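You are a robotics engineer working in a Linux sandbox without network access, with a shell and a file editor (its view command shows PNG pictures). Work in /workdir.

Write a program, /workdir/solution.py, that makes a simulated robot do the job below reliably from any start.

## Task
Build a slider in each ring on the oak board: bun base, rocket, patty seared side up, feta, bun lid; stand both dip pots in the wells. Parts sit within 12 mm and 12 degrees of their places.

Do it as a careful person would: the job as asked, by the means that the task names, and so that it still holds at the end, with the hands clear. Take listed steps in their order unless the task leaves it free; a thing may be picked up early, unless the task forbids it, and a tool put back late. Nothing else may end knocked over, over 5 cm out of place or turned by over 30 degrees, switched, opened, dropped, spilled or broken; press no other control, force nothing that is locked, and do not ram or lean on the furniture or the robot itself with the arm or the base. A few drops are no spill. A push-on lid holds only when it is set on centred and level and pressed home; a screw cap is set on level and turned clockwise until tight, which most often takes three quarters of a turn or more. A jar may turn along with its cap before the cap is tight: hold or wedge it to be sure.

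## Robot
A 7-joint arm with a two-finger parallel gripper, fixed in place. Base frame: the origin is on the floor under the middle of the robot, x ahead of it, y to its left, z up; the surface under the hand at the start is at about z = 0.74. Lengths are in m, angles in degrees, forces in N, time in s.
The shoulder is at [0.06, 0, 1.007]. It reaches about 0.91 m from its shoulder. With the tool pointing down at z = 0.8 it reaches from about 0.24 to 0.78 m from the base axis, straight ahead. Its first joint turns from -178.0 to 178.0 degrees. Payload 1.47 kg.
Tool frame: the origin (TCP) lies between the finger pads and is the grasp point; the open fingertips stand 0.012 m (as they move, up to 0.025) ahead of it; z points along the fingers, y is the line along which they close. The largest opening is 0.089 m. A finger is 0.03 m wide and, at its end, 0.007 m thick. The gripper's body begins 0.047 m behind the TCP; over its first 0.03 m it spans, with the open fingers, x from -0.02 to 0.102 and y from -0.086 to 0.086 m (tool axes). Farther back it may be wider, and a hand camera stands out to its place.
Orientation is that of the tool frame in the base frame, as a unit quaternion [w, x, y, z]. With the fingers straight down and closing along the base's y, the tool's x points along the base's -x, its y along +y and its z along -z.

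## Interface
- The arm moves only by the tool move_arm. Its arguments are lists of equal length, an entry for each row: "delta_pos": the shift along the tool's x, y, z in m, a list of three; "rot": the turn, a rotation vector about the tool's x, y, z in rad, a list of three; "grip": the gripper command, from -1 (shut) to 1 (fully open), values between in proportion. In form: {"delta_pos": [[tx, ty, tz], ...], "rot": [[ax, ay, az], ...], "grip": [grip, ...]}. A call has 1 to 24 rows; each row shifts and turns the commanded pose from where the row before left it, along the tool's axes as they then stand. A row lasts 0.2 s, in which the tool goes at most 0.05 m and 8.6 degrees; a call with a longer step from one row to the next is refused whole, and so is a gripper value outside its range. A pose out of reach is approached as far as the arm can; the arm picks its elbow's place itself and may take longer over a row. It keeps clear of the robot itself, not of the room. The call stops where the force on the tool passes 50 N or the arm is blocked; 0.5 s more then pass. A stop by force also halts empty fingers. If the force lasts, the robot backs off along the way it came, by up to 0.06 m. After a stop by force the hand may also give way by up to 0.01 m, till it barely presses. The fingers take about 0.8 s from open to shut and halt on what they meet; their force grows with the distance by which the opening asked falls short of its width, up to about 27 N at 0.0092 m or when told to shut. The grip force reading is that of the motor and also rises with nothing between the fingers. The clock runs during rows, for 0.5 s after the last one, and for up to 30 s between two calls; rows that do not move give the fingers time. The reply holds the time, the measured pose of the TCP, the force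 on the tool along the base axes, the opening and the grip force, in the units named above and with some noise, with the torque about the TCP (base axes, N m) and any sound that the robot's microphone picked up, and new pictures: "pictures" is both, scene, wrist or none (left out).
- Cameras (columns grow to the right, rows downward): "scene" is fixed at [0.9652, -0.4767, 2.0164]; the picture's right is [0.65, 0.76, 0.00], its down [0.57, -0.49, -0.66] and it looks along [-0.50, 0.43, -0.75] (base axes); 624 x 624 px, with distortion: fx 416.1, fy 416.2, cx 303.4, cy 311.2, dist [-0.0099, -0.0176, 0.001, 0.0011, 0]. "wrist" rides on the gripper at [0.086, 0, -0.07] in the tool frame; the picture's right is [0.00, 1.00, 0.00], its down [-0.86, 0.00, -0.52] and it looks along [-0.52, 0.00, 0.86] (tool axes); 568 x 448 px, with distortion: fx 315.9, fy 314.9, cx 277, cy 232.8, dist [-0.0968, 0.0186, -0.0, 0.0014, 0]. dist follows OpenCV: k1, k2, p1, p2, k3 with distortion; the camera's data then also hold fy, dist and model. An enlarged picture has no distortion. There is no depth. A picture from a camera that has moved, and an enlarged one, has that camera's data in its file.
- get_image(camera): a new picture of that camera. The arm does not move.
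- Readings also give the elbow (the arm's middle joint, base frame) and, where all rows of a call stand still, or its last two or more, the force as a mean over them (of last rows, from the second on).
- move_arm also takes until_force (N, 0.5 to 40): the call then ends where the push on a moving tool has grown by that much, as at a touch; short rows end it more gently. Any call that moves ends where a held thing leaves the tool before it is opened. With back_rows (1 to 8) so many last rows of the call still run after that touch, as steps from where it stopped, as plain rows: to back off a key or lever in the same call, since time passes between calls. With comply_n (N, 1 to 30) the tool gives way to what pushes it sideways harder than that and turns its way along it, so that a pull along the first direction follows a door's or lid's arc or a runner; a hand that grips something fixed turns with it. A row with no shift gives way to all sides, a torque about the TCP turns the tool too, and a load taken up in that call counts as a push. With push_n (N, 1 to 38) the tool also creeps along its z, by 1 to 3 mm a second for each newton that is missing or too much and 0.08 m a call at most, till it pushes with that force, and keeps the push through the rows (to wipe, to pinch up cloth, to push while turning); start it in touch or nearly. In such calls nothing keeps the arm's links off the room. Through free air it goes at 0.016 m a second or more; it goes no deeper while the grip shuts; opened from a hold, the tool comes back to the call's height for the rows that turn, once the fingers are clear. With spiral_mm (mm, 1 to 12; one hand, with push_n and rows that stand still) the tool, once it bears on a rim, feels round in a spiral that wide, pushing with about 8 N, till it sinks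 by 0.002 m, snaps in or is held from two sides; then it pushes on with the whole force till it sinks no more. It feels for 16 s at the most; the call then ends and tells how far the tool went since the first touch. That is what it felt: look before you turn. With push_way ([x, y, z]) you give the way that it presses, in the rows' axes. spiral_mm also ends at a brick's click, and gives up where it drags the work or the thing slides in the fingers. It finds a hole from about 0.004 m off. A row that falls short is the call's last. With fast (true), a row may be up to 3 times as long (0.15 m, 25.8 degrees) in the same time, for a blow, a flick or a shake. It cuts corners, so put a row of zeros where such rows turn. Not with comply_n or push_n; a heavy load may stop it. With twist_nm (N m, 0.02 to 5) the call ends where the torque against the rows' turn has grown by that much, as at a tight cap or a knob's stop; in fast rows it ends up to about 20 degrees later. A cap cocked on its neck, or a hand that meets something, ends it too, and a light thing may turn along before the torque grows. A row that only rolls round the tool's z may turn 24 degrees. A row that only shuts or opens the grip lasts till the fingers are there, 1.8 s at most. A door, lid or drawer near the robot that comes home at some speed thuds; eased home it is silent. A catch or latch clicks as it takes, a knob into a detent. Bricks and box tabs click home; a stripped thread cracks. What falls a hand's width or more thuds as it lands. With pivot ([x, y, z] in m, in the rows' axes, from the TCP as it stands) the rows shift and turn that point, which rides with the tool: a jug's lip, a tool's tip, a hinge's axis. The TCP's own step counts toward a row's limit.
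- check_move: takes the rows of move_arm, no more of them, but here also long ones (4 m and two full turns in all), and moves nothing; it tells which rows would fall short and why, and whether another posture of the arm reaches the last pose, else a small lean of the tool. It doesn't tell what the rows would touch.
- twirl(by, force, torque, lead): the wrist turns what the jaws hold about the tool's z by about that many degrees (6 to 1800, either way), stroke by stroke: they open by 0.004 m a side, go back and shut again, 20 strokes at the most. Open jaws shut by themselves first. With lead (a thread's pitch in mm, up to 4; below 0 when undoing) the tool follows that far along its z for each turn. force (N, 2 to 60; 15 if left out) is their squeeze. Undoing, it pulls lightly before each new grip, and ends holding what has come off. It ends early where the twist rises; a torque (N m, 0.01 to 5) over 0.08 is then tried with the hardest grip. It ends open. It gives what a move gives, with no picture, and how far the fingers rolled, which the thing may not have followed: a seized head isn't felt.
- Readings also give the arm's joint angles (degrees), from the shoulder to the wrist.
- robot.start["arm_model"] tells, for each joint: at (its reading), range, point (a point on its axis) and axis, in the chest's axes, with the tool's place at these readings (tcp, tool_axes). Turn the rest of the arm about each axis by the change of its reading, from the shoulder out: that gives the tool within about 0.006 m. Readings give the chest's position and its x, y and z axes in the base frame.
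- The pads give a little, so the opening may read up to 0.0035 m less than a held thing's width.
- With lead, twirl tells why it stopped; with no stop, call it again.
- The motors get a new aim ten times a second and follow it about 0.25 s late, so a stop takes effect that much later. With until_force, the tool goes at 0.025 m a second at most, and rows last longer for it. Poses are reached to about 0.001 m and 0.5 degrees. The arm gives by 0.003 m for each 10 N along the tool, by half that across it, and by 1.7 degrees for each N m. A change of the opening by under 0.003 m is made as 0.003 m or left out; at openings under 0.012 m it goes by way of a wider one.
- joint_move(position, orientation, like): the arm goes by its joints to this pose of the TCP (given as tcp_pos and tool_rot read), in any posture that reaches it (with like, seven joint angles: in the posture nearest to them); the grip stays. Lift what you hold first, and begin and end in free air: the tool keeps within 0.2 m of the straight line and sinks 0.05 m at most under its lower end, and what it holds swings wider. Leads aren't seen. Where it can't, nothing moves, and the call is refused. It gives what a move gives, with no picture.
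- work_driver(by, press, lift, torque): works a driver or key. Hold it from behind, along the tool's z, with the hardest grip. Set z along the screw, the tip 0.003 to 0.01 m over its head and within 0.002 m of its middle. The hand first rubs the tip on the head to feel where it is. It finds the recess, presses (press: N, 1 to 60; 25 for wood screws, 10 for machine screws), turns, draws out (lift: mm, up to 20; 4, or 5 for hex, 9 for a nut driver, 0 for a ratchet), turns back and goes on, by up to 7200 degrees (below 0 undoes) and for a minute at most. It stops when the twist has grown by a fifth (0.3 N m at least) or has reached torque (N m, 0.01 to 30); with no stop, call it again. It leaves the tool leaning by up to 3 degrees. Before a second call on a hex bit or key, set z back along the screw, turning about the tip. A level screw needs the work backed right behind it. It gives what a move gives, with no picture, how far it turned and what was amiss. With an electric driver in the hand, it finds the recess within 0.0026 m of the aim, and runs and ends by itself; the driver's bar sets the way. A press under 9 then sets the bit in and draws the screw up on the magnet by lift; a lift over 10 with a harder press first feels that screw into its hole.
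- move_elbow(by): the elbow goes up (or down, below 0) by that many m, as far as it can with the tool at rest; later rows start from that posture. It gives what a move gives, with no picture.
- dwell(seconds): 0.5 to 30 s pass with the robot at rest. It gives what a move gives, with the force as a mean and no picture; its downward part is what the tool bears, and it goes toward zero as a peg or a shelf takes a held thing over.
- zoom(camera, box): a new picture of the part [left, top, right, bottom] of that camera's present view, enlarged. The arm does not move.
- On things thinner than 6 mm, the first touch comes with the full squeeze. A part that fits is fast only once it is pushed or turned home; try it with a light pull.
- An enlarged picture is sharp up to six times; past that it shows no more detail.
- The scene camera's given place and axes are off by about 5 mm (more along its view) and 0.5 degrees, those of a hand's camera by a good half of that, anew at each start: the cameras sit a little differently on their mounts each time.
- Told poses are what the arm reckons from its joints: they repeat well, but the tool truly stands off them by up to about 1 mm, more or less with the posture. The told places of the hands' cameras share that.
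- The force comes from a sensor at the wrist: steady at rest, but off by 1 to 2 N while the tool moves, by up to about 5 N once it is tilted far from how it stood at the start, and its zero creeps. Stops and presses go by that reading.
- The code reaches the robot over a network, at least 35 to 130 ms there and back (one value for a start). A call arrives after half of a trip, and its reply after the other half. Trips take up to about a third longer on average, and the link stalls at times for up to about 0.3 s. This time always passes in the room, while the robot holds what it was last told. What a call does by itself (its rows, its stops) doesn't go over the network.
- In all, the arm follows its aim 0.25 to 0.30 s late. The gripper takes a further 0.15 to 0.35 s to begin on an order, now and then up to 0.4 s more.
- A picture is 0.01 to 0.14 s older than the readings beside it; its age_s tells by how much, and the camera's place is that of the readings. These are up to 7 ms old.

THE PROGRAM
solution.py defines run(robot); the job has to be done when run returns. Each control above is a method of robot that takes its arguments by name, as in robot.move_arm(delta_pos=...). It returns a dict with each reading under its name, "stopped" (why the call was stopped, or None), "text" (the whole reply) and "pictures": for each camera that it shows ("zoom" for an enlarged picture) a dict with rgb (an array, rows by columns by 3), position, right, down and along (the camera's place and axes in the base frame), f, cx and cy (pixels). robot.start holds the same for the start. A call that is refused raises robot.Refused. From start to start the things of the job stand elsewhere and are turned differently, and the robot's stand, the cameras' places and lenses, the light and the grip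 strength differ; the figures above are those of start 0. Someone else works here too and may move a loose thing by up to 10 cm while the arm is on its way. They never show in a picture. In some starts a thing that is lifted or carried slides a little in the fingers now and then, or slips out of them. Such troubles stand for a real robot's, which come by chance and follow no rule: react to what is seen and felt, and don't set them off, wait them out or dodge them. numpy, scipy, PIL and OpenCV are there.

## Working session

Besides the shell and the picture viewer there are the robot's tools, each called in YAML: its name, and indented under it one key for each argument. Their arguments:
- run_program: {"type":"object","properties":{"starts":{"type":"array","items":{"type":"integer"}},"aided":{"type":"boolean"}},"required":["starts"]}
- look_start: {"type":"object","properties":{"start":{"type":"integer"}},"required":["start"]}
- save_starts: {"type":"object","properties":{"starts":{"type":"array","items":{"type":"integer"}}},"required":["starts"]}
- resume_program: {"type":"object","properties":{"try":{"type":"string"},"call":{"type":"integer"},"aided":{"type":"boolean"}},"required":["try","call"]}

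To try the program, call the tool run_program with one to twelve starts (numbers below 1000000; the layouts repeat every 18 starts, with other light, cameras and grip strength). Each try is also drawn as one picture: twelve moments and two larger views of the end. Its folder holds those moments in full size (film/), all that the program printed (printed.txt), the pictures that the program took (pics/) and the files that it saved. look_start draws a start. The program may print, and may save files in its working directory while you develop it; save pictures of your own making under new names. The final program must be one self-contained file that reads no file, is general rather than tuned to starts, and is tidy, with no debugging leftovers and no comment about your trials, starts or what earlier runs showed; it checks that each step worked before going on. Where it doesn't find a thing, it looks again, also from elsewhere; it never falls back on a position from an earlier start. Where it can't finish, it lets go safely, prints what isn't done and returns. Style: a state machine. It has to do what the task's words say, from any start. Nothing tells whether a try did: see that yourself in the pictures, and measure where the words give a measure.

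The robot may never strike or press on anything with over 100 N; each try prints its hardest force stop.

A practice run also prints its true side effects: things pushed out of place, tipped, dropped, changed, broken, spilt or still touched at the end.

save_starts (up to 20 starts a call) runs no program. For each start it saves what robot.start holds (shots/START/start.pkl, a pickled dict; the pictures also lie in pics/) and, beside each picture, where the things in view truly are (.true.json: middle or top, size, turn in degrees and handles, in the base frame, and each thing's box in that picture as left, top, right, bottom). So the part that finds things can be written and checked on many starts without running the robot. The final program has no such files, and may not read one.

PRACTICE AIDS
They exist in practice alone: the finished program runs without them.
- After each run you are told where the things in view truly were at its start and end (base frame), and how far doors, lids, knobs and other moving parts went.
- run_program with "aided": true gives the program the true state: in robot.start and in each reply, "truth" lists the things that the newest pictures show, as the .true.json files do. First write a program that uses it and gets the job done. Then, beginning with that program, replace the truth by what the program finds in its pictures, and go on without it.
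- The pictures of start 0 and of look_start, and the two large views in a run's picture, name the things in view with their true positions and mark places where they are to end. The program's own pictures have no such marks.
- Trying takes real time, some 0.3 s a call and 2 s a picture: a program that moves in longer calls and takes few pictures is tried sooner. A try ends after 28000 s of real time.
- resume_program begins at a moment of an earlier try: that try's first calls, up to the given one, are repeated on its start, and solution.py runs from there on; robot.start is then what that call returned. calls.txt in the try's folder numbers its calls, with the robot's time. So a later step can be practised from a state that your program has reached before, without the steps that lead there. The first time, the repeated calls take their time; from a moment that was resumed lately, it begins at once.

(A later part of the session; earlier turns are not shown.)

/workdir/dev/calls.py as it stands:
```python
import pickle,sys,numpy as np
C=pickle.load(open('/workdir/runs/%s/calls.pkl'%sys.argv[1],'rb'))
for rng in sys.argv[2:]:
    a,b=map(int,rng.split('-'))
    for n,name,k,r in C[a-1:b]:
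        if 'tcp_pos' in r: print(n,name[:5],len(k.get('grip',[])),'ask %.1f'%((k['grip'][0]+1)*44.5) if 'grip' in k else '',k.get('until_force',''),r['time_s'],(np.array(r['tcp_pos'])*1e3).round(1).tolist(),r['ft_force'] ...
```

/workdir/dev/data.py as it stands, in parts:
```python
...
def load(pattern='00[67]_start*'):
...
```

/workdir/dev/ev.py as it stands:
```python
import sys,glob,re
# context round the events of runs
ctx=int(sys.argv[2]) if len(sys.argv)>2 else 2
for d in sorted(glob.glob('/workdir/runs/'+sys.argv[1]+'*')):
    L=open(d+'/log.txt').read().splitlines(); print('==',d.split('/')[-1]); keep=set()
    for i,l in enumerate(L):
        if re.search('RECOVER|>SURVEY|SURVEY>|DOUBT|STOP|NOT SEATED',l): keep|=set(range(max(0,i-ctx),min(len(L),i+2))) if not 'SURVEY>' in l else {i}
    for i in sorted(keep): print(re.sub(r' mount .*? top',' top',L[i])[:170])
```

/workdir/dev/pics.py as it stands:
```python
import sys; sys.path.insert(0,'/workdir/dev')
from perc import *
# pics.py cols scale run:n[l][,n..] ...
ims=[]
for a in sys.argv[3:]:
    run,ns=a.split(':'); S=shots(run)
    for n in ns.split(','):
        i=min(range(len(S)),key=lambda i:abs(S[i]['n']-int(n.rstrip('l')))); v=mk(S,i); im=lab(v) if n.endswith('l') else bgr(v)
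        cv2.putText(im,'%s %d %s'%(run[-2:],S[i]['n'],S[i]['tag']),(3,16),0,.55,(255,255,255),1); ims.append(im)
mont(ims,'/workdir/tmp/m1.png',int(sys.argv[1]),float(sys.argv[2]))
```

```bash
cd /workdir; grep -n -A9 "CHOOSE>APPROACH patty" runs/036_start61/log.txt | cut -c1-140; cat tmp/an.py
```

```text
50:128 252s CHOOSE>APPROACH patty at [ 771.4 -329.3  740.4] -> ring 1
51-130 257s APPROACH>GRIP err [-0.8 -1.  -0.4] tilt 0/0 cost 3.7 lean 20 op 76 J [-23.  59.  -3.  55.   4.  46.  -2.]
52-  over: fit 0.83 [0.6 0.3 0. ]
53-138 269s GRIP>CARRY ask 46.0 w 44.5 gf 1.8 calls 8 hold [-4.3  0.  30. ]
54-140 277s CARRY>AIM gf 2.4 J [ 63.   0. -64. 145. -36.  32.  96.]
55-141 277s AIM>SET_DOWN true [ 0.1 -0.7  0.5] tilt 0/0 seen 0.1 fit 0.91
56-144 285s SET_DOWN>CHECK at [-0.1 -0.6 -0.8] F [0.1, -0.3, -0.5] touch
57-145 285s CHECK>CHOOSE true [ 0.4 -0.6 -0.4] tilt 0/0 seen [0.3 1.3]
58:145 285s CHOOSE>APPROACH patty at [ 456.9 -420.7  748.4] -> ring 3
59-149 294s APPROACH>GRIP err [-2.  -1.3 -0.4] tilt 0/0 cost 0.0 lean 0 op 76 J [-32.  30. -18.  99.  12.  53.  -8.]
60-  STOP 154 move_arm stopped in row 1: the held thing left the tool; the commanded pose is now the measured one [0.4, 0.3, -0.1]
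61-  over: fit 0.85 [-0.2  0.2  0. ]
62-161 310s GRIP>CARRY ask 45.0 w 45.5 gf 1.9 calls 12 hold [ 0.2 -0.  25.5]
63-162 317s CARRY>AIM gf 1.9 J [-2. 36. -9. 91.  6. 53. 16.]
64-163 317s AIM>SET_DOWN true [-1.5 -0.4 -1. ] tilt 0/0 seen 1.7 fit 0.74
65-166 325s SET_DOWN>CHECK at [ 0.1 -0.1 -0.5] F [0.3, 0.5, 0.7] touch
66-167 325s CHECK>CHOOSE true [-1.4 -0.2 -0.4] tilt 0/0 seen [0.2 1. ]
67:167 325s CHOOSE>APPROACH patty at [ 361.  -374.8  746.6] -> ring 2
68-169 330s APPROACH>GRIP err [-1.  -0.4 -1.2] tilt 12/13 cost 2.1 lean 0 op 76 J [-36.   9. -19. 131.  22.  36. -70.]
69-  STOP 174 move_arm stopped in row 1: the held thing left the tool; the commanded pose is now the measured one [0.6, 0.1, -0.7]
70-  STOP 182 move_arm stopped in row 1: the held thing left the tool; the commanded pose is now the measured one [0.4, 0.2, 0.1]
71-  STOP 187 move_arm stopped in row 1: the held thing left the tool; the commanded pose is now the measured one [0.5, -0.1, -0.6]
72-  over: fit 0.90 [ 0.1 -0.2  0. ]
73-194 364s GRIP>CARRY ask 42.0 w 42.5 gf 1.7 calls 25 hold [ 1.   0.  25.7]
74-195 370s CARRY>AIM gf 1.8 J [  4.  19. -14. 117.   6.  44.  -4.]
75-196 370s AIM>SET_DOWN true [-1.6  0.2 -0.6] tilt 0/1 seen 1.3 fit 0.64
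76-199 378s SET_DOWN>CHECK at [ 0.6 -0.   0.3] F [0.4, 0.1, 0.4] touch
import pickle,glob,sys,numpy as np
for d in sorted(glob.glob('runs/0*/calls.pkl')):
    if not(d[5:8] in sys.argv[1:] or len(sys.argv)==1): continue
    C=[c for c in pickle.load(open(d,'rb')) if 'tcp_pos' in c[3]]
    prev=89; out=[]; n=0; air=[]; tp=0; net=[]
    for i,(k,name,a,r) in enumerate(C):
        dt=r['time_s']-tp; tp=r['time_s']
        if 'grip' not in a: continue
        ask=(a['grip'][-1]+1)*44.5; T=r['width']*1e3-r['gripper_force']/2.93; left='left the tool' in (r['stopped'] or '')
        if 40<ask<48.5:
            first=prev>ask+2; n+=first
            if first: T0=None
            if left or (abs(T-ask)>.9 and (first or T0 is None or abs(T-T0)>.9)): out.append('%d%s:%.1f>%.0f%s'%(k,'c' if first else 'r%d'%len(a['grip']),ask,T,'!'*left))
            T0=T
        elif len(a['grip'])==1 and ask-prev>8 and prev<48: air.append(dt)
        prev=ask
    print(d[5:-10],'closings',n,'open dt %.2f'%np.median(air or [0]),' '.join(out))
```

```bash
cd /workdir; python3 dev/ev.py 036 2 | grep -v "^[0-9]* [0-9]*s RECOVER>SURVEY\|^28 " | cut -c1-130; grep -h "over: fit" runs/036*/log.txt | awk '{print $3}' | sort | head -12 | tr '\n' ' '
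```

```text
== 036_start60
111 214s AIM>SET_DOWN true n/a seen 0.0 fit 0.00
114 221s SET_DOWN>CHECK at [-0.4  0.  -3.2] F [-0.3, -0.1, 0.1] touch
115 221s CHECK>CHOOSE true [10.3 -0.7 -0.1] tilt 0/0 NOT SEATED
115 221s CHOOSE>SURVEY 
146 259s SURVEY>CHOOSE {'patty': 3, 'feta': 3, 'dip pot': 2, 'bun lid': 3, 'rocket': 3} top 758.1 seats [1, 1, 1, 0, 0] board err 
240 430s APPROACH>GRIP err [-2.2 -0.1 -0.1] tilt 0/0 cost 0.0 lean 0 op 76 J [-18.  10. -24. 128.   6.  44.  -5.]
  over: fit 0.00 [0. 0. 0.]
242 432s GRIP>RECOVER ask 76.0 w 75.7 gf 0.0 calls 2
269 467s SURVEY>CHOOSE {'feta': 3, 'patty': 1, 'dip pot': 2, 'bun lid': 3} top 758.1 seats [3, 3, 2, 0, 0] board err [ 1.3 -1.3] 0
289 509s CHOOSE>APPROACH feta at [ 228.2 -311.   740.1] -> ring 1
291 514s APPROACH>GRIP err [-1.6  0.5 -0.6] tilt 0/0 cost 1.3 lean 0 op 68 J [-32. -11. -31. 151.  -9.  38. -23.]
  STOP 300 move_arm stopped in row 1: the held thing left the tool; the commanded pose is now the measured one [0.0, -0.3, -0.4]
  over: fit 0.83 [-0.1 -0.9  0. ]
300 527s GRIP>RECOVER ask 42.1 w 43.2 gf 2.9 calls 9 hold [-0.  -0.  25.4]
300 527s RECOVER>CARRY 
301 530s CARRY>SET_DOWN gf 2.7 J [-31.   6. -30. 148.   7.  27. -45.]
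304 536s SET_DOWN>CHECK at [ 0.5  0.3 -0.3] F [0.0, -0.3, 0.4] touch
305 536s CHECK>CHOOSE 
305 536s CHOOSE>SURVEY 
336 574s SURVEY>CHOOSE {'feta': 3, 'dip pot': 2, 'bun lid': 3} top 758.1 seats [3, 3, 3, 0, 0] board err [ 1.3 -1.3] 0.1
== 036_start61
145 285s CHOOSE>APPROACH patty at [ 456.9 -420.7  748.4] -> ring 3
149 294s APPROACH>GRIP err [-2.  -1.3 -0.4] tilt 0/0 cost 0.0 lean 0 op 76 J [-32.  30. -18.  99.  12.  53.  -8.]
  STOP 154 move_arm stopped in row 1: the held thing left the tool; the commanded pose is now the measured one [0.4, 0.3, -0.1]
  over: fit 0.85 [-0.2  0.2  0. ]
167 325s CHOOSE>APPROACH patty at [ 361.  -374.8  746.6] -> ring 2
169 330s APPROACH>GRIP err [-1.  -0.4 -1.2] tilt 12/13 cost 2.1 lean 0 op 76 J [-36.   9. -19. 131.  22.  36. -70.]
  STOP 174 move_arm stopped in row 1: the held thing left the tool; the commanded pose is now the measured one [0.6, 0.1, -0.7]
  STOP 182 move_arm stopped in row 1: the held thing left the tool; the commanded pose is now the measured one [0.4, 0.2, 0.1]
  STOP 187 move_arm stopped in row 1: the held thing left the tool; the commanded pose is now the measured one [0.5, -0.1, -0.6]
  over: fit 0.90 [ 0.1 -0.2  0. ]
219 415s APPROACH>GRIP err [-1.1 -1.2 -1.1] tilt 13/13 cost 6.8 lean 34 op 68 J [-37.  56. -10.  60.  24.  47. -45.]
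  over: fit 0.00 [0. 0. 0.]
221 418s GRIP>RECOVER ask 68.0 w 68.0 gf 0.1 calls 2
253 459s SURVEY>CHOOSE {'dip pot': 2, 'feta': 2, 'bun lid': 3} top 758.4 seats [4, 3, 3, 0, 0] board err [1.4 1.4] 0.4
326 600s CHOOSE>APPROACH bun lid at [366.3 147.7 748.4] -> ring 1
328 604s APPROACH>GRIP err [-0.3 -0.5 -0.4] tilt 0/0 cost 0.9 lean 0 op 78 J [  8. -14.  19. 153.   7.  40.  -5.]
  STOP 333 move_arm stopped in row 1: the held thing left the tool; the commanded pose is now the measured one [0.5, 0.2, -0.4]
  over: fit 0.89 [-1.3 -0.4  0. ]
== 036_start62
63 136s APPROACH>GRIP err [1.7 0.2 0.5] tilt 0/0 cost 0.5 lean 0 op 78 J [  1.  -7.  47. 145.   8.  40.  -6.]
  over: fit 0.00 [0. 0. 0.]
65 138s GRIP>RECOVER ask 78.0 w 78.5 gf 0.1 calls 2
96 179s SURVEY>CHOOSE {'patty': 3, 'bun base': 1, 'feta': 3, 'dip pot': 2, 'bun lid': 3, 'rocket': 3} top 757.5 seats [0, 1, 1, 0,
== 036_start63
151 295s CHOOSE>APPROACH patty at [ 516.3 -414.9  748.2] -> ring 1
153 299s APPROACH>GRIP err [-2.1 -0.3 -0.2] tilt 0/0 cost 0.0 lean 0 op 76 J [-26.  37. -21.  88.  15.  58.  -9.]
  STOP 158 move_arm stopped in row 1: the held thing left the tool; the commanded pose is now the measured one [0.0, 0.1, 1.8]
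  over: fit 0.91 [-0.1  0.   0. ]
  over: fit 0.84 [-0.9  0.1  0. ]
258 488s GRIP>CARRY ask 47.5 w 48.3 gf 1.4 calls 8 hold [ 0.5  0.  25.8]
  STOP 259 move_arm stopped in row 16: the held thing left the tool; the commanded pose is now the measured one [0.0, 0.1, 0.0]
259 493s CARRY>RECOVER gf 0.0 J [ -5.   4.  -6. 141.   1.  35. -18.]
292 536s SURVEY>CHOOSE {'dip pot': 2, 'bun lid': 3} top 758.2 seats [4, 4, 4, 0, 0] TRULY {('bun lid', (0.448, -0.034, 0.762), 31)
== 036_start64
64 131s CHOOSE>APPROACH bun base at [415.4 521.5 739.9] -> ring 1
66 135s APPROACH>GRIP err [-1.6  1.5  0.1] tilt 0/0 cost 0.1 lean 0 op 78 J [ 37.  42.  26.  83. -20.  59.   1.]
  STOP 74 move_arm stopped in row 1: the held thing left the tool; the commanded pose is now the measured one [0.2, -0.2, -0.2]
  over: fit 0.83 [0.2 0.3 0. ]
74 146s GRIP>RECOVER ask 48.0 w 48.5 gf 1.4 calls 8 hold [ 0.2  0.  25.7]
74 146s RECOVER>CARRY 
75 149s CARRY>SET_DOWN gf 1.5 J [ 36.  45.  26.  88. -23.  52.  -6.]
78 156s SET_DOWN>CHECK at [ 0.3 -0.1 -1.2] F [0.0, -0.4, -0.1] touch
79 156s CHECK>CHOOSE 
79 156s CHOOSE>SURVEY 
110 194s SURVEY>CHOOSE {'dip pot': 2, 'bun base': 1, 'patty': 3, 'feta': 3, 'bun lid': 3, 'rocket': 3} top 757.9 seats [0, 1, 1, 0
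110 194s CHOOSE>APPROACH bun base at [400.1 518.2 739.9] -> ring 1
112 211s APPROACH>GRIP err [-2.   1.5  0.1] tilt 0/0 cost 0.1 lean 0 op 78 J [ 36.  40.  27.  87. -20.  58.  -8.]
  STOP 117 move_arm stopped in row 1: the held thing left the tool; the commanded pose is now the measured one [0.1, -0.4, 0.5]
  over: fit 0.81 [-0.6 -0.8  0. ]
207 374s CHOOSE>APPROACH patty at [ 351.4 -193.3  747.9] -> ring 3
209 379s APPROACH>GRIP err [-0.3 -0.9  0.1] tilt 0/0 cost 0.8 lean 0 op 76 J [-16. -12. -18. 152.  -5.  40.   4.]
  STOP 214 move_arm stopped in row 1: the held thing left the tool; the commanded pose is now the measured one [-0.1, -0.4, 0.1]
  over: fit 0.91 [ 0.1 -0.3  0. ]
225 408s CHOOSE>APPROACH patty at [ 539.7 -303.3  747.9] -> ring 2
227 412s APPROACH>GRIP err [-0.4  1.2  0.1] tilt 0/0 cost 0.0 lean 0 op 76 J [-20.  28. -14. 102.   9.  52.  -6.]
  STOP 232 move_arm stopped in row 1: the held thing left the tool; the commanded pose is now the measured one [-0.2, -0.3, 0.3]
  over: fit 0.94 [0.  0.2 0. ]
298 544s CHOOSE>APPROACH bun lid at [490.8 346.5 747.9] -> ring 3
300 547s APPROACH>GRIP err [0.2 0.5 0.1] tilt 0/0 cost 0.0 lean 0 op 78 J [ 19.  26.  22. 106. -12.  50.   9.]
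  STOP 309 move_arm stopped in row 1: the held thing left the tool; the commanded pose is now the measured one [-0.2, -0.3, 0.9]
  over: fit 0.88 [-0.2 -0.7  0. ]
== 036_start65
0.00 0.00 0.00 0.54 0.60 0.64 0.65 0.65 0.65 0.66 0.66 0.67 
```

```bash
cd /workdir; python3 dev/calls.py 036_start61 131-140 | cut -c1-110; echo; python3 dev/calls.py 036_start61 152-162 | cut -c1-110; echo;  python3 dev/calls.py 036_start61 171-196 | cut -c1-110; python3 tmp/an.py 035 036
```

```text
131 move_ 5 ask 76.0  259.2 [765.5, -326.9, 797.7] [0.2, -0.4, -0.4] w 0.076 0.1  
133 move_ 15 ask 76.0 3.5 263.0 [766.1, -327.1, 769.2] [0.1, -0.3, -0.3] w 0.076 0.0  
134 move_ 1 ask 76.0  263.8 [765.6, -326.9, 769.3] [0.1, -0.2, -0.4] w 0.076 0.1  
135 move_ 1 ask 46.0  265.1 [765.6, -326.7, 770.0] [-0.1, -0.2, 0.5] w 0.0447 3.1  
136 dwell 0   266.2 [765.6, -326.7, 770.1] [0.3, -0.2, 0.8] w 0.0447 1.6  
137 dwell 0   267.3 [765.6, -326.7, 770.1] [0.3, -0.2, 1.0] w 0.0447 2.2  
138 move_ 4 ask 46.0  268.6 [765.5, -326.6, 781.5] [0.2, -0.1, -0.9] w 0.0445 1.8  
139 move_ 24 ask 46.0  275.0 [469.1, -88.6, 830.0] [-0.1, -0.1, -0.6] w 0.0445 2.3  
140 move_ 6 ask 46.0  276.8 [475.0, -45.0, 831.2] [-0.1, -0.3, -0.4] w 0.0445 2.4  

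152 move_ 15 ask 76.0 3.5 299.5 [457.1, -421.6, 773.4] [0.3, 0.2, 0.4] w 0.0765 0.0  
153 move_ 1 ask 76.0  300.3 [457.0, -421.5, 773.4] [0.4, 0.2, 0.0] w 0.0765 0.0  
154 move_ 1 ask 46.0  302.7 [457.0, -421.5, 773.4] [0.4, 0.3, -0.1] w 0.0467 0.4 stopped in row 1: the held th
155 dwell 0   303.7 [457.1, -421.5, 773.4] [0.3, 0.2, 0.1] w 0.0467 1.0  
156 dwell 0   304.8 [457.1, -421.5, 773.4] [0.4, 0.1, 0.2] w 0.0467 1.1  
157 move_ 1 ask 53.0  305.8 [457.0, -421.5, 773.4] [0.3, 0.3, 0.2] w 0.0527 0.0  
158 move_ 1 ask 45.0  307.0 [457.1, -421.5, 773.9] [0.2, 0.5, 1.2] w 0.0455 2.2  
159 dwell 0   308.0 [457.1, -421.5, 773.9] [0.2, 0.1, 1.4] w 0.0455 2.4  
160 dwell 0   309.1 [457.1, -421.5, 773.9] [0.3, 0.0, 1.6] w 0.0455 1.7  
161 move_ 4 ask 45.0  310.5 [457.1, -421.8, 785.8] [0.5, 0.1, -0.4] w 0.0455 1.9  
162 move_ 24 ask 45.0  316.9 [660.3, -101.3, 826.5] [0.4, 0.2, -0.3] w 0.0455 1.9  

172 move_ 20 ask 76.0 3.5 336.6 [355.2, -374.0, 771.4] [0.6, -0.2, -0.2] w 0.0765 0.0  
173 move_ 1 ask 76.0  337.5 [354.1, -373.0, 771.2] [0.9, -0.3, 0.2] w 0.0765 0.1  
174 move_ 1 ask 46.0  339.8 [354.5, -373.5, 771.1] [0.6, 0.1, -0.7] w 0.0467 1.2 stopped in row 1: the held th
175 dwell 0   340.8 [354.5, -373.5, 771.1] [0.4, 0.1, -0.8] w 0.0467 0.6  
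176 dwell 0   341.9 [354.5, -373.5, 771.1] [0.5, 0.1, -0.9] w 0.0467 1.2  
177 move_ 1 ask 53.0  343.1 [354.5, -373.7, 771.2] [0.5, 0.0, -0.4] w 0.0527 0.0  
178 move_ 1 ask 45.0  344.3 [354.4, -373.7, 771.6] [0.2, 0.3, 0.7] w 0.0455 1.5  
179 dwell 0   345.3 [354.5, -373.7, 771.7] [0.1, 0.0, 0.9] w 0.0455 1.2  
180 dwell 0   346.4 [354.5, -373.7, 771.6] [0.3, -0.1, 1.0] w 0.0455 2.0  
181 move_ 1 ask 52.0  347.6 [354.2, -373.4, 770.7] [0.7, -0.1, -0.6] w 0.0525 0.1  
182 move_ 1 ask 44.0  349.6 [354.0, -373.4, 770.7] [0.4, 0.2, 0.1] w 0.0455 4.7 stopped in row 1: the held thi
183 dwell 0   350.6 [354.0, -373.5, 770.9] [0.5, 0.3, -0.1] w 0.0445 1.5  
184 dwell 0   351.7 [354.0, -373.5, 770.9] [0.6, 0.2, 0.0] w 0.0445 1.9  
185 dwell 0   352.7 [354.0, -373.5, 770.9] [0.5, 0.1, -0.3] w 0.0445 1.5  
186 move_ 1 ask 51.0  353.7 [354.0, -373.5, 770.9] [0.8, 0.0, -0.2] w 0.0512 0.0  
187 move_ 1 ask 43.0  355.8 [353.6, -373.5, 770.8] [0.5, -0.1, -0.6] w 0.044 1.5 stopped in row 1: the held th
188 dwell 0   356.9 [353.6, -373.5, 770.9] [0.6, -0.1, -0.6] w 0.044 0.9  
189 dwell 0   357.9 [353.6, -373.5, 770.9] [0.5, -0.1, -0.6] w 0.044 0.5  
190 move_ 1 ask 50.0  359.1 [353.6, -373.6, 770.9] [0.7, 0.1, -0.3] w 0.0495 0.1  
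191 move_ 1 ask 42.0  360.3 [353.5, -373.6, 771.3] [0.3, 0.0, 0.7] w 0.0428 3.1  
192 dwell 0   361.4 [353.5, -373.6, 771.3] [0.1, -0.1, 0.7] w 0.0428 2.0  
193 dwell 0   362.4 [353.5, -373.6, 771.3] [0.3, 0.0, 0.8] w 0.0428 1.8  
194 move_ 4 ask 42.0  363.8 [353.5, -372.9, 782.7] [0.5, -0.1, -0.7] w 0.0425 1.7  
195 move_ 23 ask 42.0  370.1 [568.5, -76.2, 827.3] [0.4, 0.1, -0.3] w 0.0425 1.8  
035_start54 closings 31 open dt 1.20 217c:43.0>44 232c:43.0>44 275c:43.0>44 290c:43.0>44 381c:42.1>49! 386r24:42.1>42! 506c:45.0>46 523c:45.0>46 527c:44.0>45
035_start55 closings 30 open dt 1.20 154c:45.0>41 174c:46.0>40 179c:45.0>44 183r24:45.0>44! 228c:45.0>43 295c:47.5>45 304r22:46.5>46! 340c:47.5>46 355c:47.5>48! 374c:47.5>48!
035_start56 closings 20 open dt 1.40 204c:42.1>34
035_start57 closings 30 open dt 1.30 50c:48.0>46 56c:47.0>56! 61c:46.0>47! 119r24:43.0>43! 202c:44.0>45! 267r24:42.1>42! 307r8:42.1>42! 379c:42.1>45 416c:46.5>45 467r22:45.0>45! 502c:45.0>46
035_start58 closings 32 open dt 1.20 111c:43.0>44 166c:43.0>44 189r24:45.0>44! 320c:42.1>43 399c:45.0>46 413c:45.0>46
035_start59 closings 22 open dt 1.40 148c:45.0>54! 165c:46.0>45
036_start60 closings 26 open dt 1.30 65c:46.0>40 106c:43.0>44 169c:43.0>44 185c:43.0>44 296c:42.1>40 300r4:42.1>42! 449c:45.0>46 467c:45.0>46
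036_start61 closings 25 open dt 1.20 52c:48.0>46 69c:48.0>46 135c:46.0>44 154c:46.0>47! 174c:46.0>46! 182c:44.0>44! 187c:43.0>43! 317c:47.5>46 333c:47.5>48! 371c:45.0>44
036_start62 closings 19 open dt 1.40 167c:46.0>42
036_start63 closings 25 open dt 1.30 94c:43.0>44 110c:43.0>44 126c:43.0>44 158c:46.0>46! 259r24:47.5>48! 357c:45.0>46 374c:45.0>46
036_start64 closings 24 open dt 1.30 74r4:48.0>48! 117c:48.0>48! 188c:46.0>37 214c:46.0>52! 232c:46.0>48! 309c:46.5>46! 325c:47.5>39 362c:45.0>46 382c:45.0>46
036_start65 closings 24 open dt 1.30 89c:43.0>45 105c:43.0>44 121c:43.0>44 311c:45.0>46 329c:45.0>47
```

```bash
cd /workdir; sed -n '/^99 /,/^146 /p' runs/036_start60/log.txt | cut -c1-150; grep -n "rocket" runs/036_start60/log.txt | head -3 | cut -c1-100; python3 dev/calls.py 036_start60 100-115 | cut -c1-110
```

```text
99 190s CHECK>CHOOSE true [-0.8  0.1 -0.1] tilt 0/0 seen [ 0.6 -2.3]
99 190s CHOOSE>APPROACH rocket at [ 430.  -227.8  748.1] -> ring 1
101 194s APPROACH>GRIP err [-4.   2.1 -0.1] tilt 0/0 cost 0.1 lean 0 op 74 J [-19.   4. -13. 134.   1.  42.  -1.]
  over: fit 0.71 [ 1.1 -0.9  0. ]
109 207s GRIP>CARRY ask 43.0 w 46.1 gf 5.6 calls 8 hold [-0.5  0.  26.4]
110 214s CARRY>AIM gf 2.7 J [  6.   7.   9. 137.  -2.  36.  22.]
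111 214s AIM>SET_DOWN true n/a seen 0.0 fit 0.00
114 221s SET_DOWN>CHECK at [-0.4  0.  -3.2] F [-0.3, -0.1, 0.1] touch
115 221s CHECK>CHOOSE true [10.3 -0.7 -0.1] tilt 0/0 NOT SEATED
115 221s CHOOSE>SURVEY 
146 259s SURVEY>CHOOSE {'patty': 3, 'feta': 3, 'dip pot': 2, 'bun lid': 3, 'rocket': 3} mount [-1.   0.2 -5. ] [-6.2 -2.   0.4] top 758.1 seats [1, 1,
1:28 54s SURVEY>CHOOSE {'dip pot': 2, 'patty': 3, 'bun base': 3, 'feta': 3, 'bun lid': 3, 'rocket': 
26:99 190s CHOOSE>APPROACH rocket at [ 430.  -227.8  748.1] -> ring 1
35:146 259s SURVEY>CHOOSE {'patty': 3, 'feta': 3, 'dip pot': 2, 'bun lid': 3, 'rocket': 3} mount [-1
100 move_ 16 ask 74.0  194.1 [430.0, -228.3, 843.7] [-0.1, -0.1, -0.3] w 0.0736 0.1  
102 move_ 5 ask 74.0  197.5 [428.4, -229.3, 794.0] [0.0, -0.2, -0.2] w 0.0736 0.0  
104 move_ 11 ask 74.0 3.5 200.6 [426.9, -228.4, 772.7] [-0.1, -0.3, -0.6] w 0.0736 0.1  
105 move_ 1 ask 74.0  201.4 [427.8, -229.0, 774.2] [0.1, -0.1, -0.2] w 0.0736 0.1  
106 move_ 1 ask 43.0  203.5 [427.8, -228.9, 774.5] [-0.1, 0.0, -0.1] w 0.0461 5.6  
107 dwell 0   204.6 [427.9, -228.9, 774.5] [-0.1, -0.1, 0.1] w 0.0461 5.6  
108 dwell 0   205.7 [427.9, -228.9, 774.5] [0.0, -0.1, 0.0] w 0.0461 5.8  
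109 move_ 4 ask 43.0  207.2 [427.4, -228.9, 786.0] [-0.1, -0.1, -0.5] w 0.0461 5.6  
110 move_ 22 ask 43.0  213.5 [470.6, 115.5, 812.7] [-0.1, 0.0, -0.2] w 0.044 2.7  
112 move_ 19 ask 43.0 2.0 217.8 [468.8, 115.4, 797.3] [-0.3, -0.1, 0.1] w 0.044 2.8 stopped in row 17: the for
113 move_ 1 ask 60.0  219.1 [468.8, 115.4, 797.3] [0.0, -0.2, 0.0] w 0.06 0.1  
114 move_ 6 ask 64.0  220.9 [468.6, 115.2, 867.8] [-0.2, -0.2, -0.4] w 0.0639 0.0  
```

```bash
cd /workdir; printf 'def run(robot):\n    pass\n' > solution.py; sed -n '168,196p' runs/036_start61/calls.txt | cut -c1-100 | head -30
```

```text
168 329.5 s move_arm
169 329.5 s get_image
170 331.9 s move_arm
171 331.9 s get_image
172 336.6 s move_arm
173 337.5 s move_arm
174 339.8 s move_arm
175 340.8 s dwell
176 341.9 s dwell
177 343.1 s move_arm
178 344.3 s move_arm
179 345.3 s dwell
180 346.4 s dwell
181 347.6 s move_arm
182 349.6 s move_arm
183 350.6 s dwell
184 351.7 s dwell
185 352.7 s dwell
186 353.7 s move_arm
187 355.8 s move_arm
188 356.9 s dwell
189 357.9 s dwell
190 359.1 s move_arm
191 360.3 s move_arm
192 361.4 s dwell
193 362.4 s dwell
194 363.8 s move_arm
195 370.1 s move_arm
196 370.2 s get_image
```

resume_program:
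  try: "036_start61"
  call: 181

```text
start 61: the program ran to its end; ended at 348 s after 0 calls; force stops 0; side effects: none; picture: runs/037_start61/film.png
truly, at the start (base frame, m): oak tasting board middle [0.559, -0.111, 0.749], turned -16.0 degrees; bun base middle [0.372, 0.219, 0.756], turned 4.0 degrees; bun base middle [0.358, 0.363, 0.748], turned 47.0 degrees; bun base middle [0.526, 0.258, 0.756], turned 74.0 degrees; rocket tuft middle [0.351, -0.298, 0.749], turned -179.0 degrees; rocket tuft middle [0.435, -0.326, 0.753], turned -176.0 degrees; rocket tuft middle [0.608, -0.399, 0.753], turned 50.0 degrees; goat patty middle [0.357, -0.374, 0.754], turned 62.0 degrees; goat patty middle [0.455, -0.421, 0.757], turned 80.0 degrees; goat patty middle [0.77, -0.33, 0.749], turned 170.0 degrees; feta slice middle [0.38, -0.467, 0.753], turned 75.0 degrees; feta slice middle [0.502, -0.497, 0.753], turned -103.0 degrees; feta slice middle [0.647, -0.499, 0.75], turned 179.0 degrees; bun lid middle [0.368, 0.147, 0.759], turned 170.0 degrees; bun lid middle [0.454, 0.147, 0.759], turned -143.0 degrees; bun lid middle [0.54, 0.147, 0.759], turned -96.0 degrees
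truly, at the end (base frame, m): oak tasting board middle [0.559, -0.111, 0.749], turned -16.0 degrees; bun base middle [0.568, -0.077, 0.766], turned -32.0 degrees; bun base middle [0.477, -0.051, 0.766], turned 9.0 degrees; bun base middle [0.661, -0.101, 0.766], turned 56.0 degrees; rocket tuft middle [0.568, -0.075, 0.779], turned -162.0 degrees; goat patty middle [0.357, -0.373, 0.754], turned 62.0 degrees; goat patty middle [0.66, -0.101, 0.793], turned 98.0 degrees; goat patty middle [0.478, -0.051, 0.793], turned 128.0 degrees; feta slice middle [0.38, -0.467, 0.753], turned 75.0 degrees; feta slice middle [0.502, -0.497, 0.753], turned -103.0 degrees; feta slice middle [0.647, -0.499, 0.75], turned 179.0 degrees; bun lid middle [0.368, 0.147, 0.759], turned 170.0 degrees; bun lid middle [0.454, 0.147, 0.759], turned -143.0 degrees; bun lid middle [0.54, 0.147, 0.759], turned -96.0 degrees; dip pot middle [0.701, 0.145, 0.758], turned -8.0 degrees; dip pot middle [0.725, 0.235, 0.758], turned -105.0 degrees
```

resume_program:
  try: "036_start61"
  call: 186

```text
start 61: the program ran to its end; ended at 354 s after 0 calls; force stops 0; side effects: slider patty broken; picture: runs/038_start61/film.png
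truly, at the start (base frame, m): oak tasting board middle [0.559, -0.111, 0.749], turned -16.0 degrees; bun base middle [0.372, 0.219, 0.756], turned 4.0 degrees; bun base middle [0.358, 0.363, 0.748], turned 47.0 degrees; bun base middle [0.526, 0.258, 0.756], turned 74.0 degrees; rocket tuft middle [0.351, -0.298, 0.749], turned -179.0 degrees; rocket tuft middle [0.435, -0.326, 0.753], turned -176.0 degrees; rocket tuft middle [0.608, -0.399, 0.753], turned 50.0 degrees; goat patty middle [0.357, -0.374, 0.754], turned 62.0 degrees; goat patty middle [0.455, -0.421, 0.757], turned 80.0 degrees; goat patty middle [0.77, -0.33, 0.749], turned 170.0 degrees; feta slice middle [0.38, -0.467, 0.753], turned 75.0 degrees; feta slice middle [0.502, -0.497, 0.753], turned -103.0 degrees; feta slice middle [0.647, -0.499, 0.75], turned 179.0 degrees; bun lid middle [0.368, 0.147, 0.759], turned 170.0 degrees; bun lid middle [0.454, 0.147, 0.759], turned -143.0 degrees; bun lid middle [0.54, 0.147, 0.759], turned -96.0 degrees
truly, at the end (base frame, m): oak tasting board middle [0.559, -0.111, 0.749], turned -16.0 degrees; bun base middle [0.568, -0.077, 0.766], turned -32.0 degrees; bun base middle [0.477, -0.051, 0.766], turned 9.0 degrees; bun base middle [0.661, -0.101, 0.766], turned 56.0 degrees; rocket tuft middle [0.568, -0.075, 0.779], turned -162.0 degrees; goat patty middle [0.357, -0.373, 0.754], turned 62.0 degrees; goat patty middle [0.66, -0.101, 0.793], turned 98.0 degrees; goat patty middle [0.478, -0.051, 0.793], turned 128.0 degrees; feta slice middle [0.38, -0.467, 0.753], turned 75.0 degrees; feta slice middle [0.502, -0.497, 0.753], turned -103.0 degrees; feta slice middle [0.647, -0.499, 0.75], turned 179.0 degrees; bun lid middle [0.368, 0.147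, 0.759], turned 170.0 degrees; bun lid middle [0.454, 0.147, 0.759], turned -143.0 degrees; bun lid middle [0.54, 0.147, 0.759], turned -96.0 degrees; dip pot middle [0.701, 0.145, 0.758], turned -8.0 degrees; dip pot middle [0.725, 0.235, 0.758], turned -105.0 degrees
```

```bash
cd /workdir; cat > tmp/an2.py <<'E'
import pickle,glob,sys,numpy as np,collections,os
rows=[]; car=[]
for d in sorted(glob.glob('runs/0*/calls.pkl')):
    run=d[5:-10]
    if not os.path.exists(d.replace('calls.pkl','shots.pkl')) or not os.path.exists(d.replace('calls.pkl','log.txt')): continue
    if len(sys.argv)>1 and run[:3]<sys.argv[1]: continue
    try: S=[(q['n'],q['tag']) for q in pickle.load(open(d.replace('calls.pkl','shots.pkl'),'rb'))]
    except Exception: continue
    C=[c for c in pickle.load(open(d,'rb')) if 'tcp_pos' in c[3]]
    prev=89; nth=0
    for i,(k,name,a,r) in enumerate(C):
        if 'grip' not in a: continue
        ask=(a['grip'][-1]+1)*44.5
        tag=[t for n,t in S if n<=k]; kind=tag[-1].split(' ',1)[1] if tag and ' ' in tag[-1] else ''
        if ask>60: nth=0
        if 40<ask<50.6 and prev>ask+4 and len(a['grip'])==1:
            nth+=1; j=i+1; R=[r]
            while j<len(C) and C[j][1]=='dwell': R.append(C[j][3]); j+=1
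            T=[x['width']*1e3-x['gripper_force']/2.93 for x in R]
            an='left the tool' in (r['stopped'] or '') or max(abs(t-ask) for t in T)>2
            f=np.median([x['gripper_force'] for x in R[-3:]])
            rows.append((run,k,kind,nth,ask,f,an,max(x['gripper_force'] for x in R)))
            if j<len(C) and 'grip' in C[j][2] and abs((C[j][2]['grip'][-1]+1)*44.5-ask)<.01:
                ev=''
                while j<len(C) and (C[j][1]=='dwell' or 'grip' in C[j][2] and abs((C[j][2]['grip'][-1]+1)*44.5-ask)<.01):
                    x=C[j][3]
                    if 'left the tool' in (x['stopped'] or ''): ev='lost' if x['gripper_force']<.4 else 'false'; break
                    j+=1
                car.append((run,k,kind,f,ev))
        prev=ask
for kind in ('bun base','patty','bun lid','feta','rocket','dip pot'):
    R=[r for r in rows if r[2]==kind]; print('==',kind,len(R))
    by=collections.defaultdict(list)
    for r in R:
        if r[3]==1: by[round(r[4],1)].append(r[5])
    for a,v in sorted(by.items()): print('  first ask',a,len(v),np.percentile(v,[0,10,25,50,75,90,100]).round(1))
    B=[0,.4,.9,1.4,2,2.6,3.5,5,30]
    print('  anomalies',[f"{lo}:{sum(r[6] for r in R if lo<=r[5]<hi)}/{sum(1 for r in R if lo<=r[5]<hi)}" for lo,hi in zip(B,B[1:])])
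    K=[c for c in car if c[2]==kind]
    print('  lost/false/n',[f"{lo}:{sum(c[4]=='lost' for c in K if lo<=c[3]<hi)}/{sum(c[4]=='false' for c in K if lo<=c[3]<hi)}/{sum(1 for c in K if lo<=c[3]<hi)}" for lo,hi in zip(B,B[1:])])
    print('  peaks',[(r[0][:3]+'.'+r[0][9:],r[1],round(r[4],1),r[5],r[7]) for r in R if r[7]>r[5]+2.5][:14])
E
python3 tmp/an2.py 027; ls runs | head -60 | tr '\n' ' '
```

```text
== bun base 75
  first ask 47.5 7 [0.  1.2 2.1 2.2 3.  3.2 3.3]
  first ask 48.0 43 [0.  1.5 1.7 1.9 2.2 2.5 3.4]
  anomalies ['0:0/10', '0.4:0/0', '0.9:4/4', '1.4:2/24', '2:1/29', '2.6:5/8', '3.5:0/0', '5:0/0']
  lost/false/n ['0:0/0/0', '0.4:0/0/0', '0.9:0/0/0', '1.4:0/1/11', '2:0/0/29', '2.6:0/0/8', '3.5:0/0/0', '5:0/0/0']
  peaks [('035.57', 50, 48.0, np.float64(1.2), 8.2), ('035.57', 61, 46.0, np.float64(1.6), 6.8), ('036.60', 56, 47.0, np.float64(1.3), 6.2), ('036.60', 65, 46.0, np.float64(1.3), 14.9), ('036.64', 52, 48.0, np.float64(2.1), 17.5)]
== patty 112
  first ask 46.0 60 [0.1 1.2 1.5 1.9 2.1 2.3 2.6]
  anomalies ['0:0/5', '0.4:1/1', '0.9:8/10', '1.4:10/34', '2:6/44', '2.6:1/17', '3.5:0/1', '5:0/0']
  lost/false/n ['0:0/0/0', '0.4:0/0/0', '0.9:0/1/4', '1.4:0/0/6', '2:0/1/31', '2.6:1/1/17', '3.5:0/0/1', '5:0/0/0']
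  peaks [('028.36', 377, 46.0, np.float64(1.7), 11.2), ('034.36', 215, 45.0, np.float64(1.6), 7.7), ('035.55', 154, 45.0, np.float64(1.5), 10.8), ('035.55', 174, 46.0, np.float64(0.9), 15.0), ('035.57', 202, 44.0, np.float64(2.0), 9.0), ('035.58', 225, 46.0, np.float64(1.5), 5.0), ('036.61', 182, 44.0, np.float64(1.5), 4.7), ('036.62', 167, 46.0, np.float64(2.2), 10.6), ('036.64', 188, 46.0, np.float64(1.3), 15.6), ('036.64', 232, 46.0, np.float64(1.8), 8.5), ('036.65', 182, 45.0, np.float64(1.7), 6.2)]
== bun lid 71
  first ask 47.0 5 [1.2 1.5 2.  2.2 2.2 2.9 3.3]
  first ask 47.5 49 [0.8 1.5 1.6 1.9 2.2 2.4 2.7]
  anomalies ['0:0/0', '0.4:1/1', '0.9:2/5', '1.4:6/26', '2:1/35', '2.6:1/4', '3.5:0/0', '5:0/0']
  lost/false/n ['0:0/0/0', '0.4:0/0/0', '0.9:0/0/1', '1.4:2/0/14', '2:0/0/35', '2.6:0/0/4', '3.5:0/0/0', '5:0/0/0']
  peaks [('034.36', 811, 46.5, np.float64(1.8), 8.4), ('035.55', 374, 47.5, np.float64(1.6), 4.5), ('035.58', 356, 47.5, np.float64(1.5), 7.3), ('036.64', 325, 47.5, np.float64(1.6), 14.7)]
== feta 56
  first ask 42.1 48 [0.3 1.3 2.4 3.  3.5 4.1 5.9]
  anomalies ['0:0/1', '0.4:0/3', '0.9:0/1', '1.4:0/5', '2:0/5', '2.6:6/22', '3.5:0/17', '5:0/2']
  lost/false/n ['0:0/0/0', '0.4:0/0/0', '0.9:0/0/0', '1.4:0/0/2', '2:0/0/5', '2.6:2/1/22', '3.5:1/0/17', '5:0/0/2']
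  peaks [('028.36', 857, 42.1, np.float64(3.1), 6.8), ('034.36', 398, 42.1, np.float64(3.3), 24.4), ('035.56', 204, 42.1, np.float64(3.3), 25.7), ('036.60', 296, 42.1, np.float64(2.8), 9.6)]
== rocket 61
  first ask 43.0 43 [ 5.6  6.5  7.4  7.9  8.4  9.4 10.1]
  first ask 46.5 10 [0.  0.1 0.9 2.2 3.  3.7 4.3]
  anomalies ['0:0/6', '0.4:1/2', '0.9:2/2', '1.4:0/2', '2:0/3', '2.6:0/1', '3.5:1/2', '5:0/43']
  lost/false/n ['0:0/0/0', '0.4:0/0/0', '0.9:0/1/1', '1.4:0/0/2', '2:0/0/3', '2.6:1/0/1', '3.5:0/0/2', '5:1/0/43']
  peaks [('028.36', 82, 46.5, np.float64(0.6), 12.5), ('028.36', 87, 45.5, np.float64(1.3), 6.6), ('028.36', 145, 44.5, np.float64(1.1), 18.3)]
== dip pot 37
  first ask 45.0 35 [ 4.9  6.8  7.8 10.2 12.4 13.7 16.4]
  anomalies ['0:0/0', '0.4:0/0', '0.9:0/0', '1.4:0/0', '2:0/0', '2.6:0/0', '3.5:0/1', '5:0/36']
  lost/false/n ['0:0/0/0', '0.4:0/0/0', '0.9:0/0/0', '1.4:0/0/0', '2:0/0/0', '2.6:0/0/0', '3.5:0/0/0', '5:1/0/35']
  peaks []
002_start9 003_start0 004_start0 005_start6 006_start16 006_start17 006_start3 007_start19 007_start20 007_start22 007_start23 007_start25 007_start26 007_start27 007_start29 007_start30 007_start31 007_start32 007_start33 008_start36 009_start36 009_start37 009_start38 009_start39 010_start37 010_start40 010_start41 010_start42 010_start43 011_start43 012_start36 013_start36 014_start36 015_start36 016_start36 017_start37 017_start40 017_start43 018_start40 018_start42 019_start40 020_start40 021_start40 022_start40 023_start40 024_start40 025_start40 026_start42 027_start40 028_start36 029_start40 030_start40 031_start40 032_start40 033_start36 034_start36 035_start54 035_start55 035_start56 035_start57 
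```

```bash
cd /workdir; grep -h "AIM>" runs/03[456]*/log.txt | grep -o "fit [0-9.]*" | awk '{print $2}' | sort | head -14 | tr '\n' ' '; grep -h "AIM>" runs/03[456]*/log.txt | grep -o "seen [-0-9.]*" | awk '{print ($2<0?-$2:$2)}' | sort -n | tail -8 | tr '\n' ' '; python3 dev/pics.py 2 1 036_start60:103,111,115 036_start63:272 | tail -1; sed -n '/^259 /,/^330 /p' runs/036_start63/log.txt | cut -c1-250 | head -14
```

```text
0.00 0.18 0.24 0.30 0.31 0.32 0.34 0.35 0.37 0.39 0.41 0.44 0.46 0.48 2.3 2.3 2.7 2.7 2.8 3.1 3.1 4.4 259 493s CARRY>RECOVER gf 0.0 J [ -5.   4.  -6. 141.   1.  35. -18.]
262 497s RECOVER>SURVEY 
292 536s SURVEY>CHOOSE {'dip pot': 2, 'bun lid': 3} mount [ 4.2 -3.2 -6.2] [-1.8 -1.   3.1] top 758.2 seats [4, 4, 4, 0, 0] TRULY {('bun lid', (0.448, -0.034, 0.762), 31)} board err [ 1.3 -0.5] 0.0
292 536s CHOOSE>APPROACH bun lid at [451.5 -38.7 756.2] -> ring 1
295 550s APPROACH>GRIP err [-2.6  1.4 -2.1] tilt 32/31 cost 1.6 lean 0 op 78 J [  6.  -5.   3. 148. -49.  43. -57.]
  over: fit 0.75 [-0.3  0.3 -0.2]
311 575s GRIP>CARRY ask 45.5 w 46.4 gf 2.2 calls 16 hold [ 0.   0.  25.4]
313 582s CARRY>AIM gf 1.2 J [ -8.  41.  -0.  76.   0.  63. -20.]
314 582s AIM>SET_DOWN true [-1.9  0.3 -3.3] tilt 0/1 seen 3.1 fit 0.86
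317 591s SET_DOWN>CHECK at [-0.1  0.2  2.5] F [-0.2, 0.1, 0.4] touch
318 591s CHECK>CHOOSE true [-2.5  0.2 -1.2] tilt 0/0 seen [-1.4 -0.5]
318 591s CHOOSE>APPROACH bun lid at [505.8 145.7 748.2] -> ring 3
320 595s APPROACH>GRIP err [-0.6  2.  -0.2] tilt 0/0 cost 0.0 lean 0 op 78 J [ 10.  10.   9. 127.  -2.  43.   1.]
  over: fit 0.85 [-0.6 -0.3  0. ]
```

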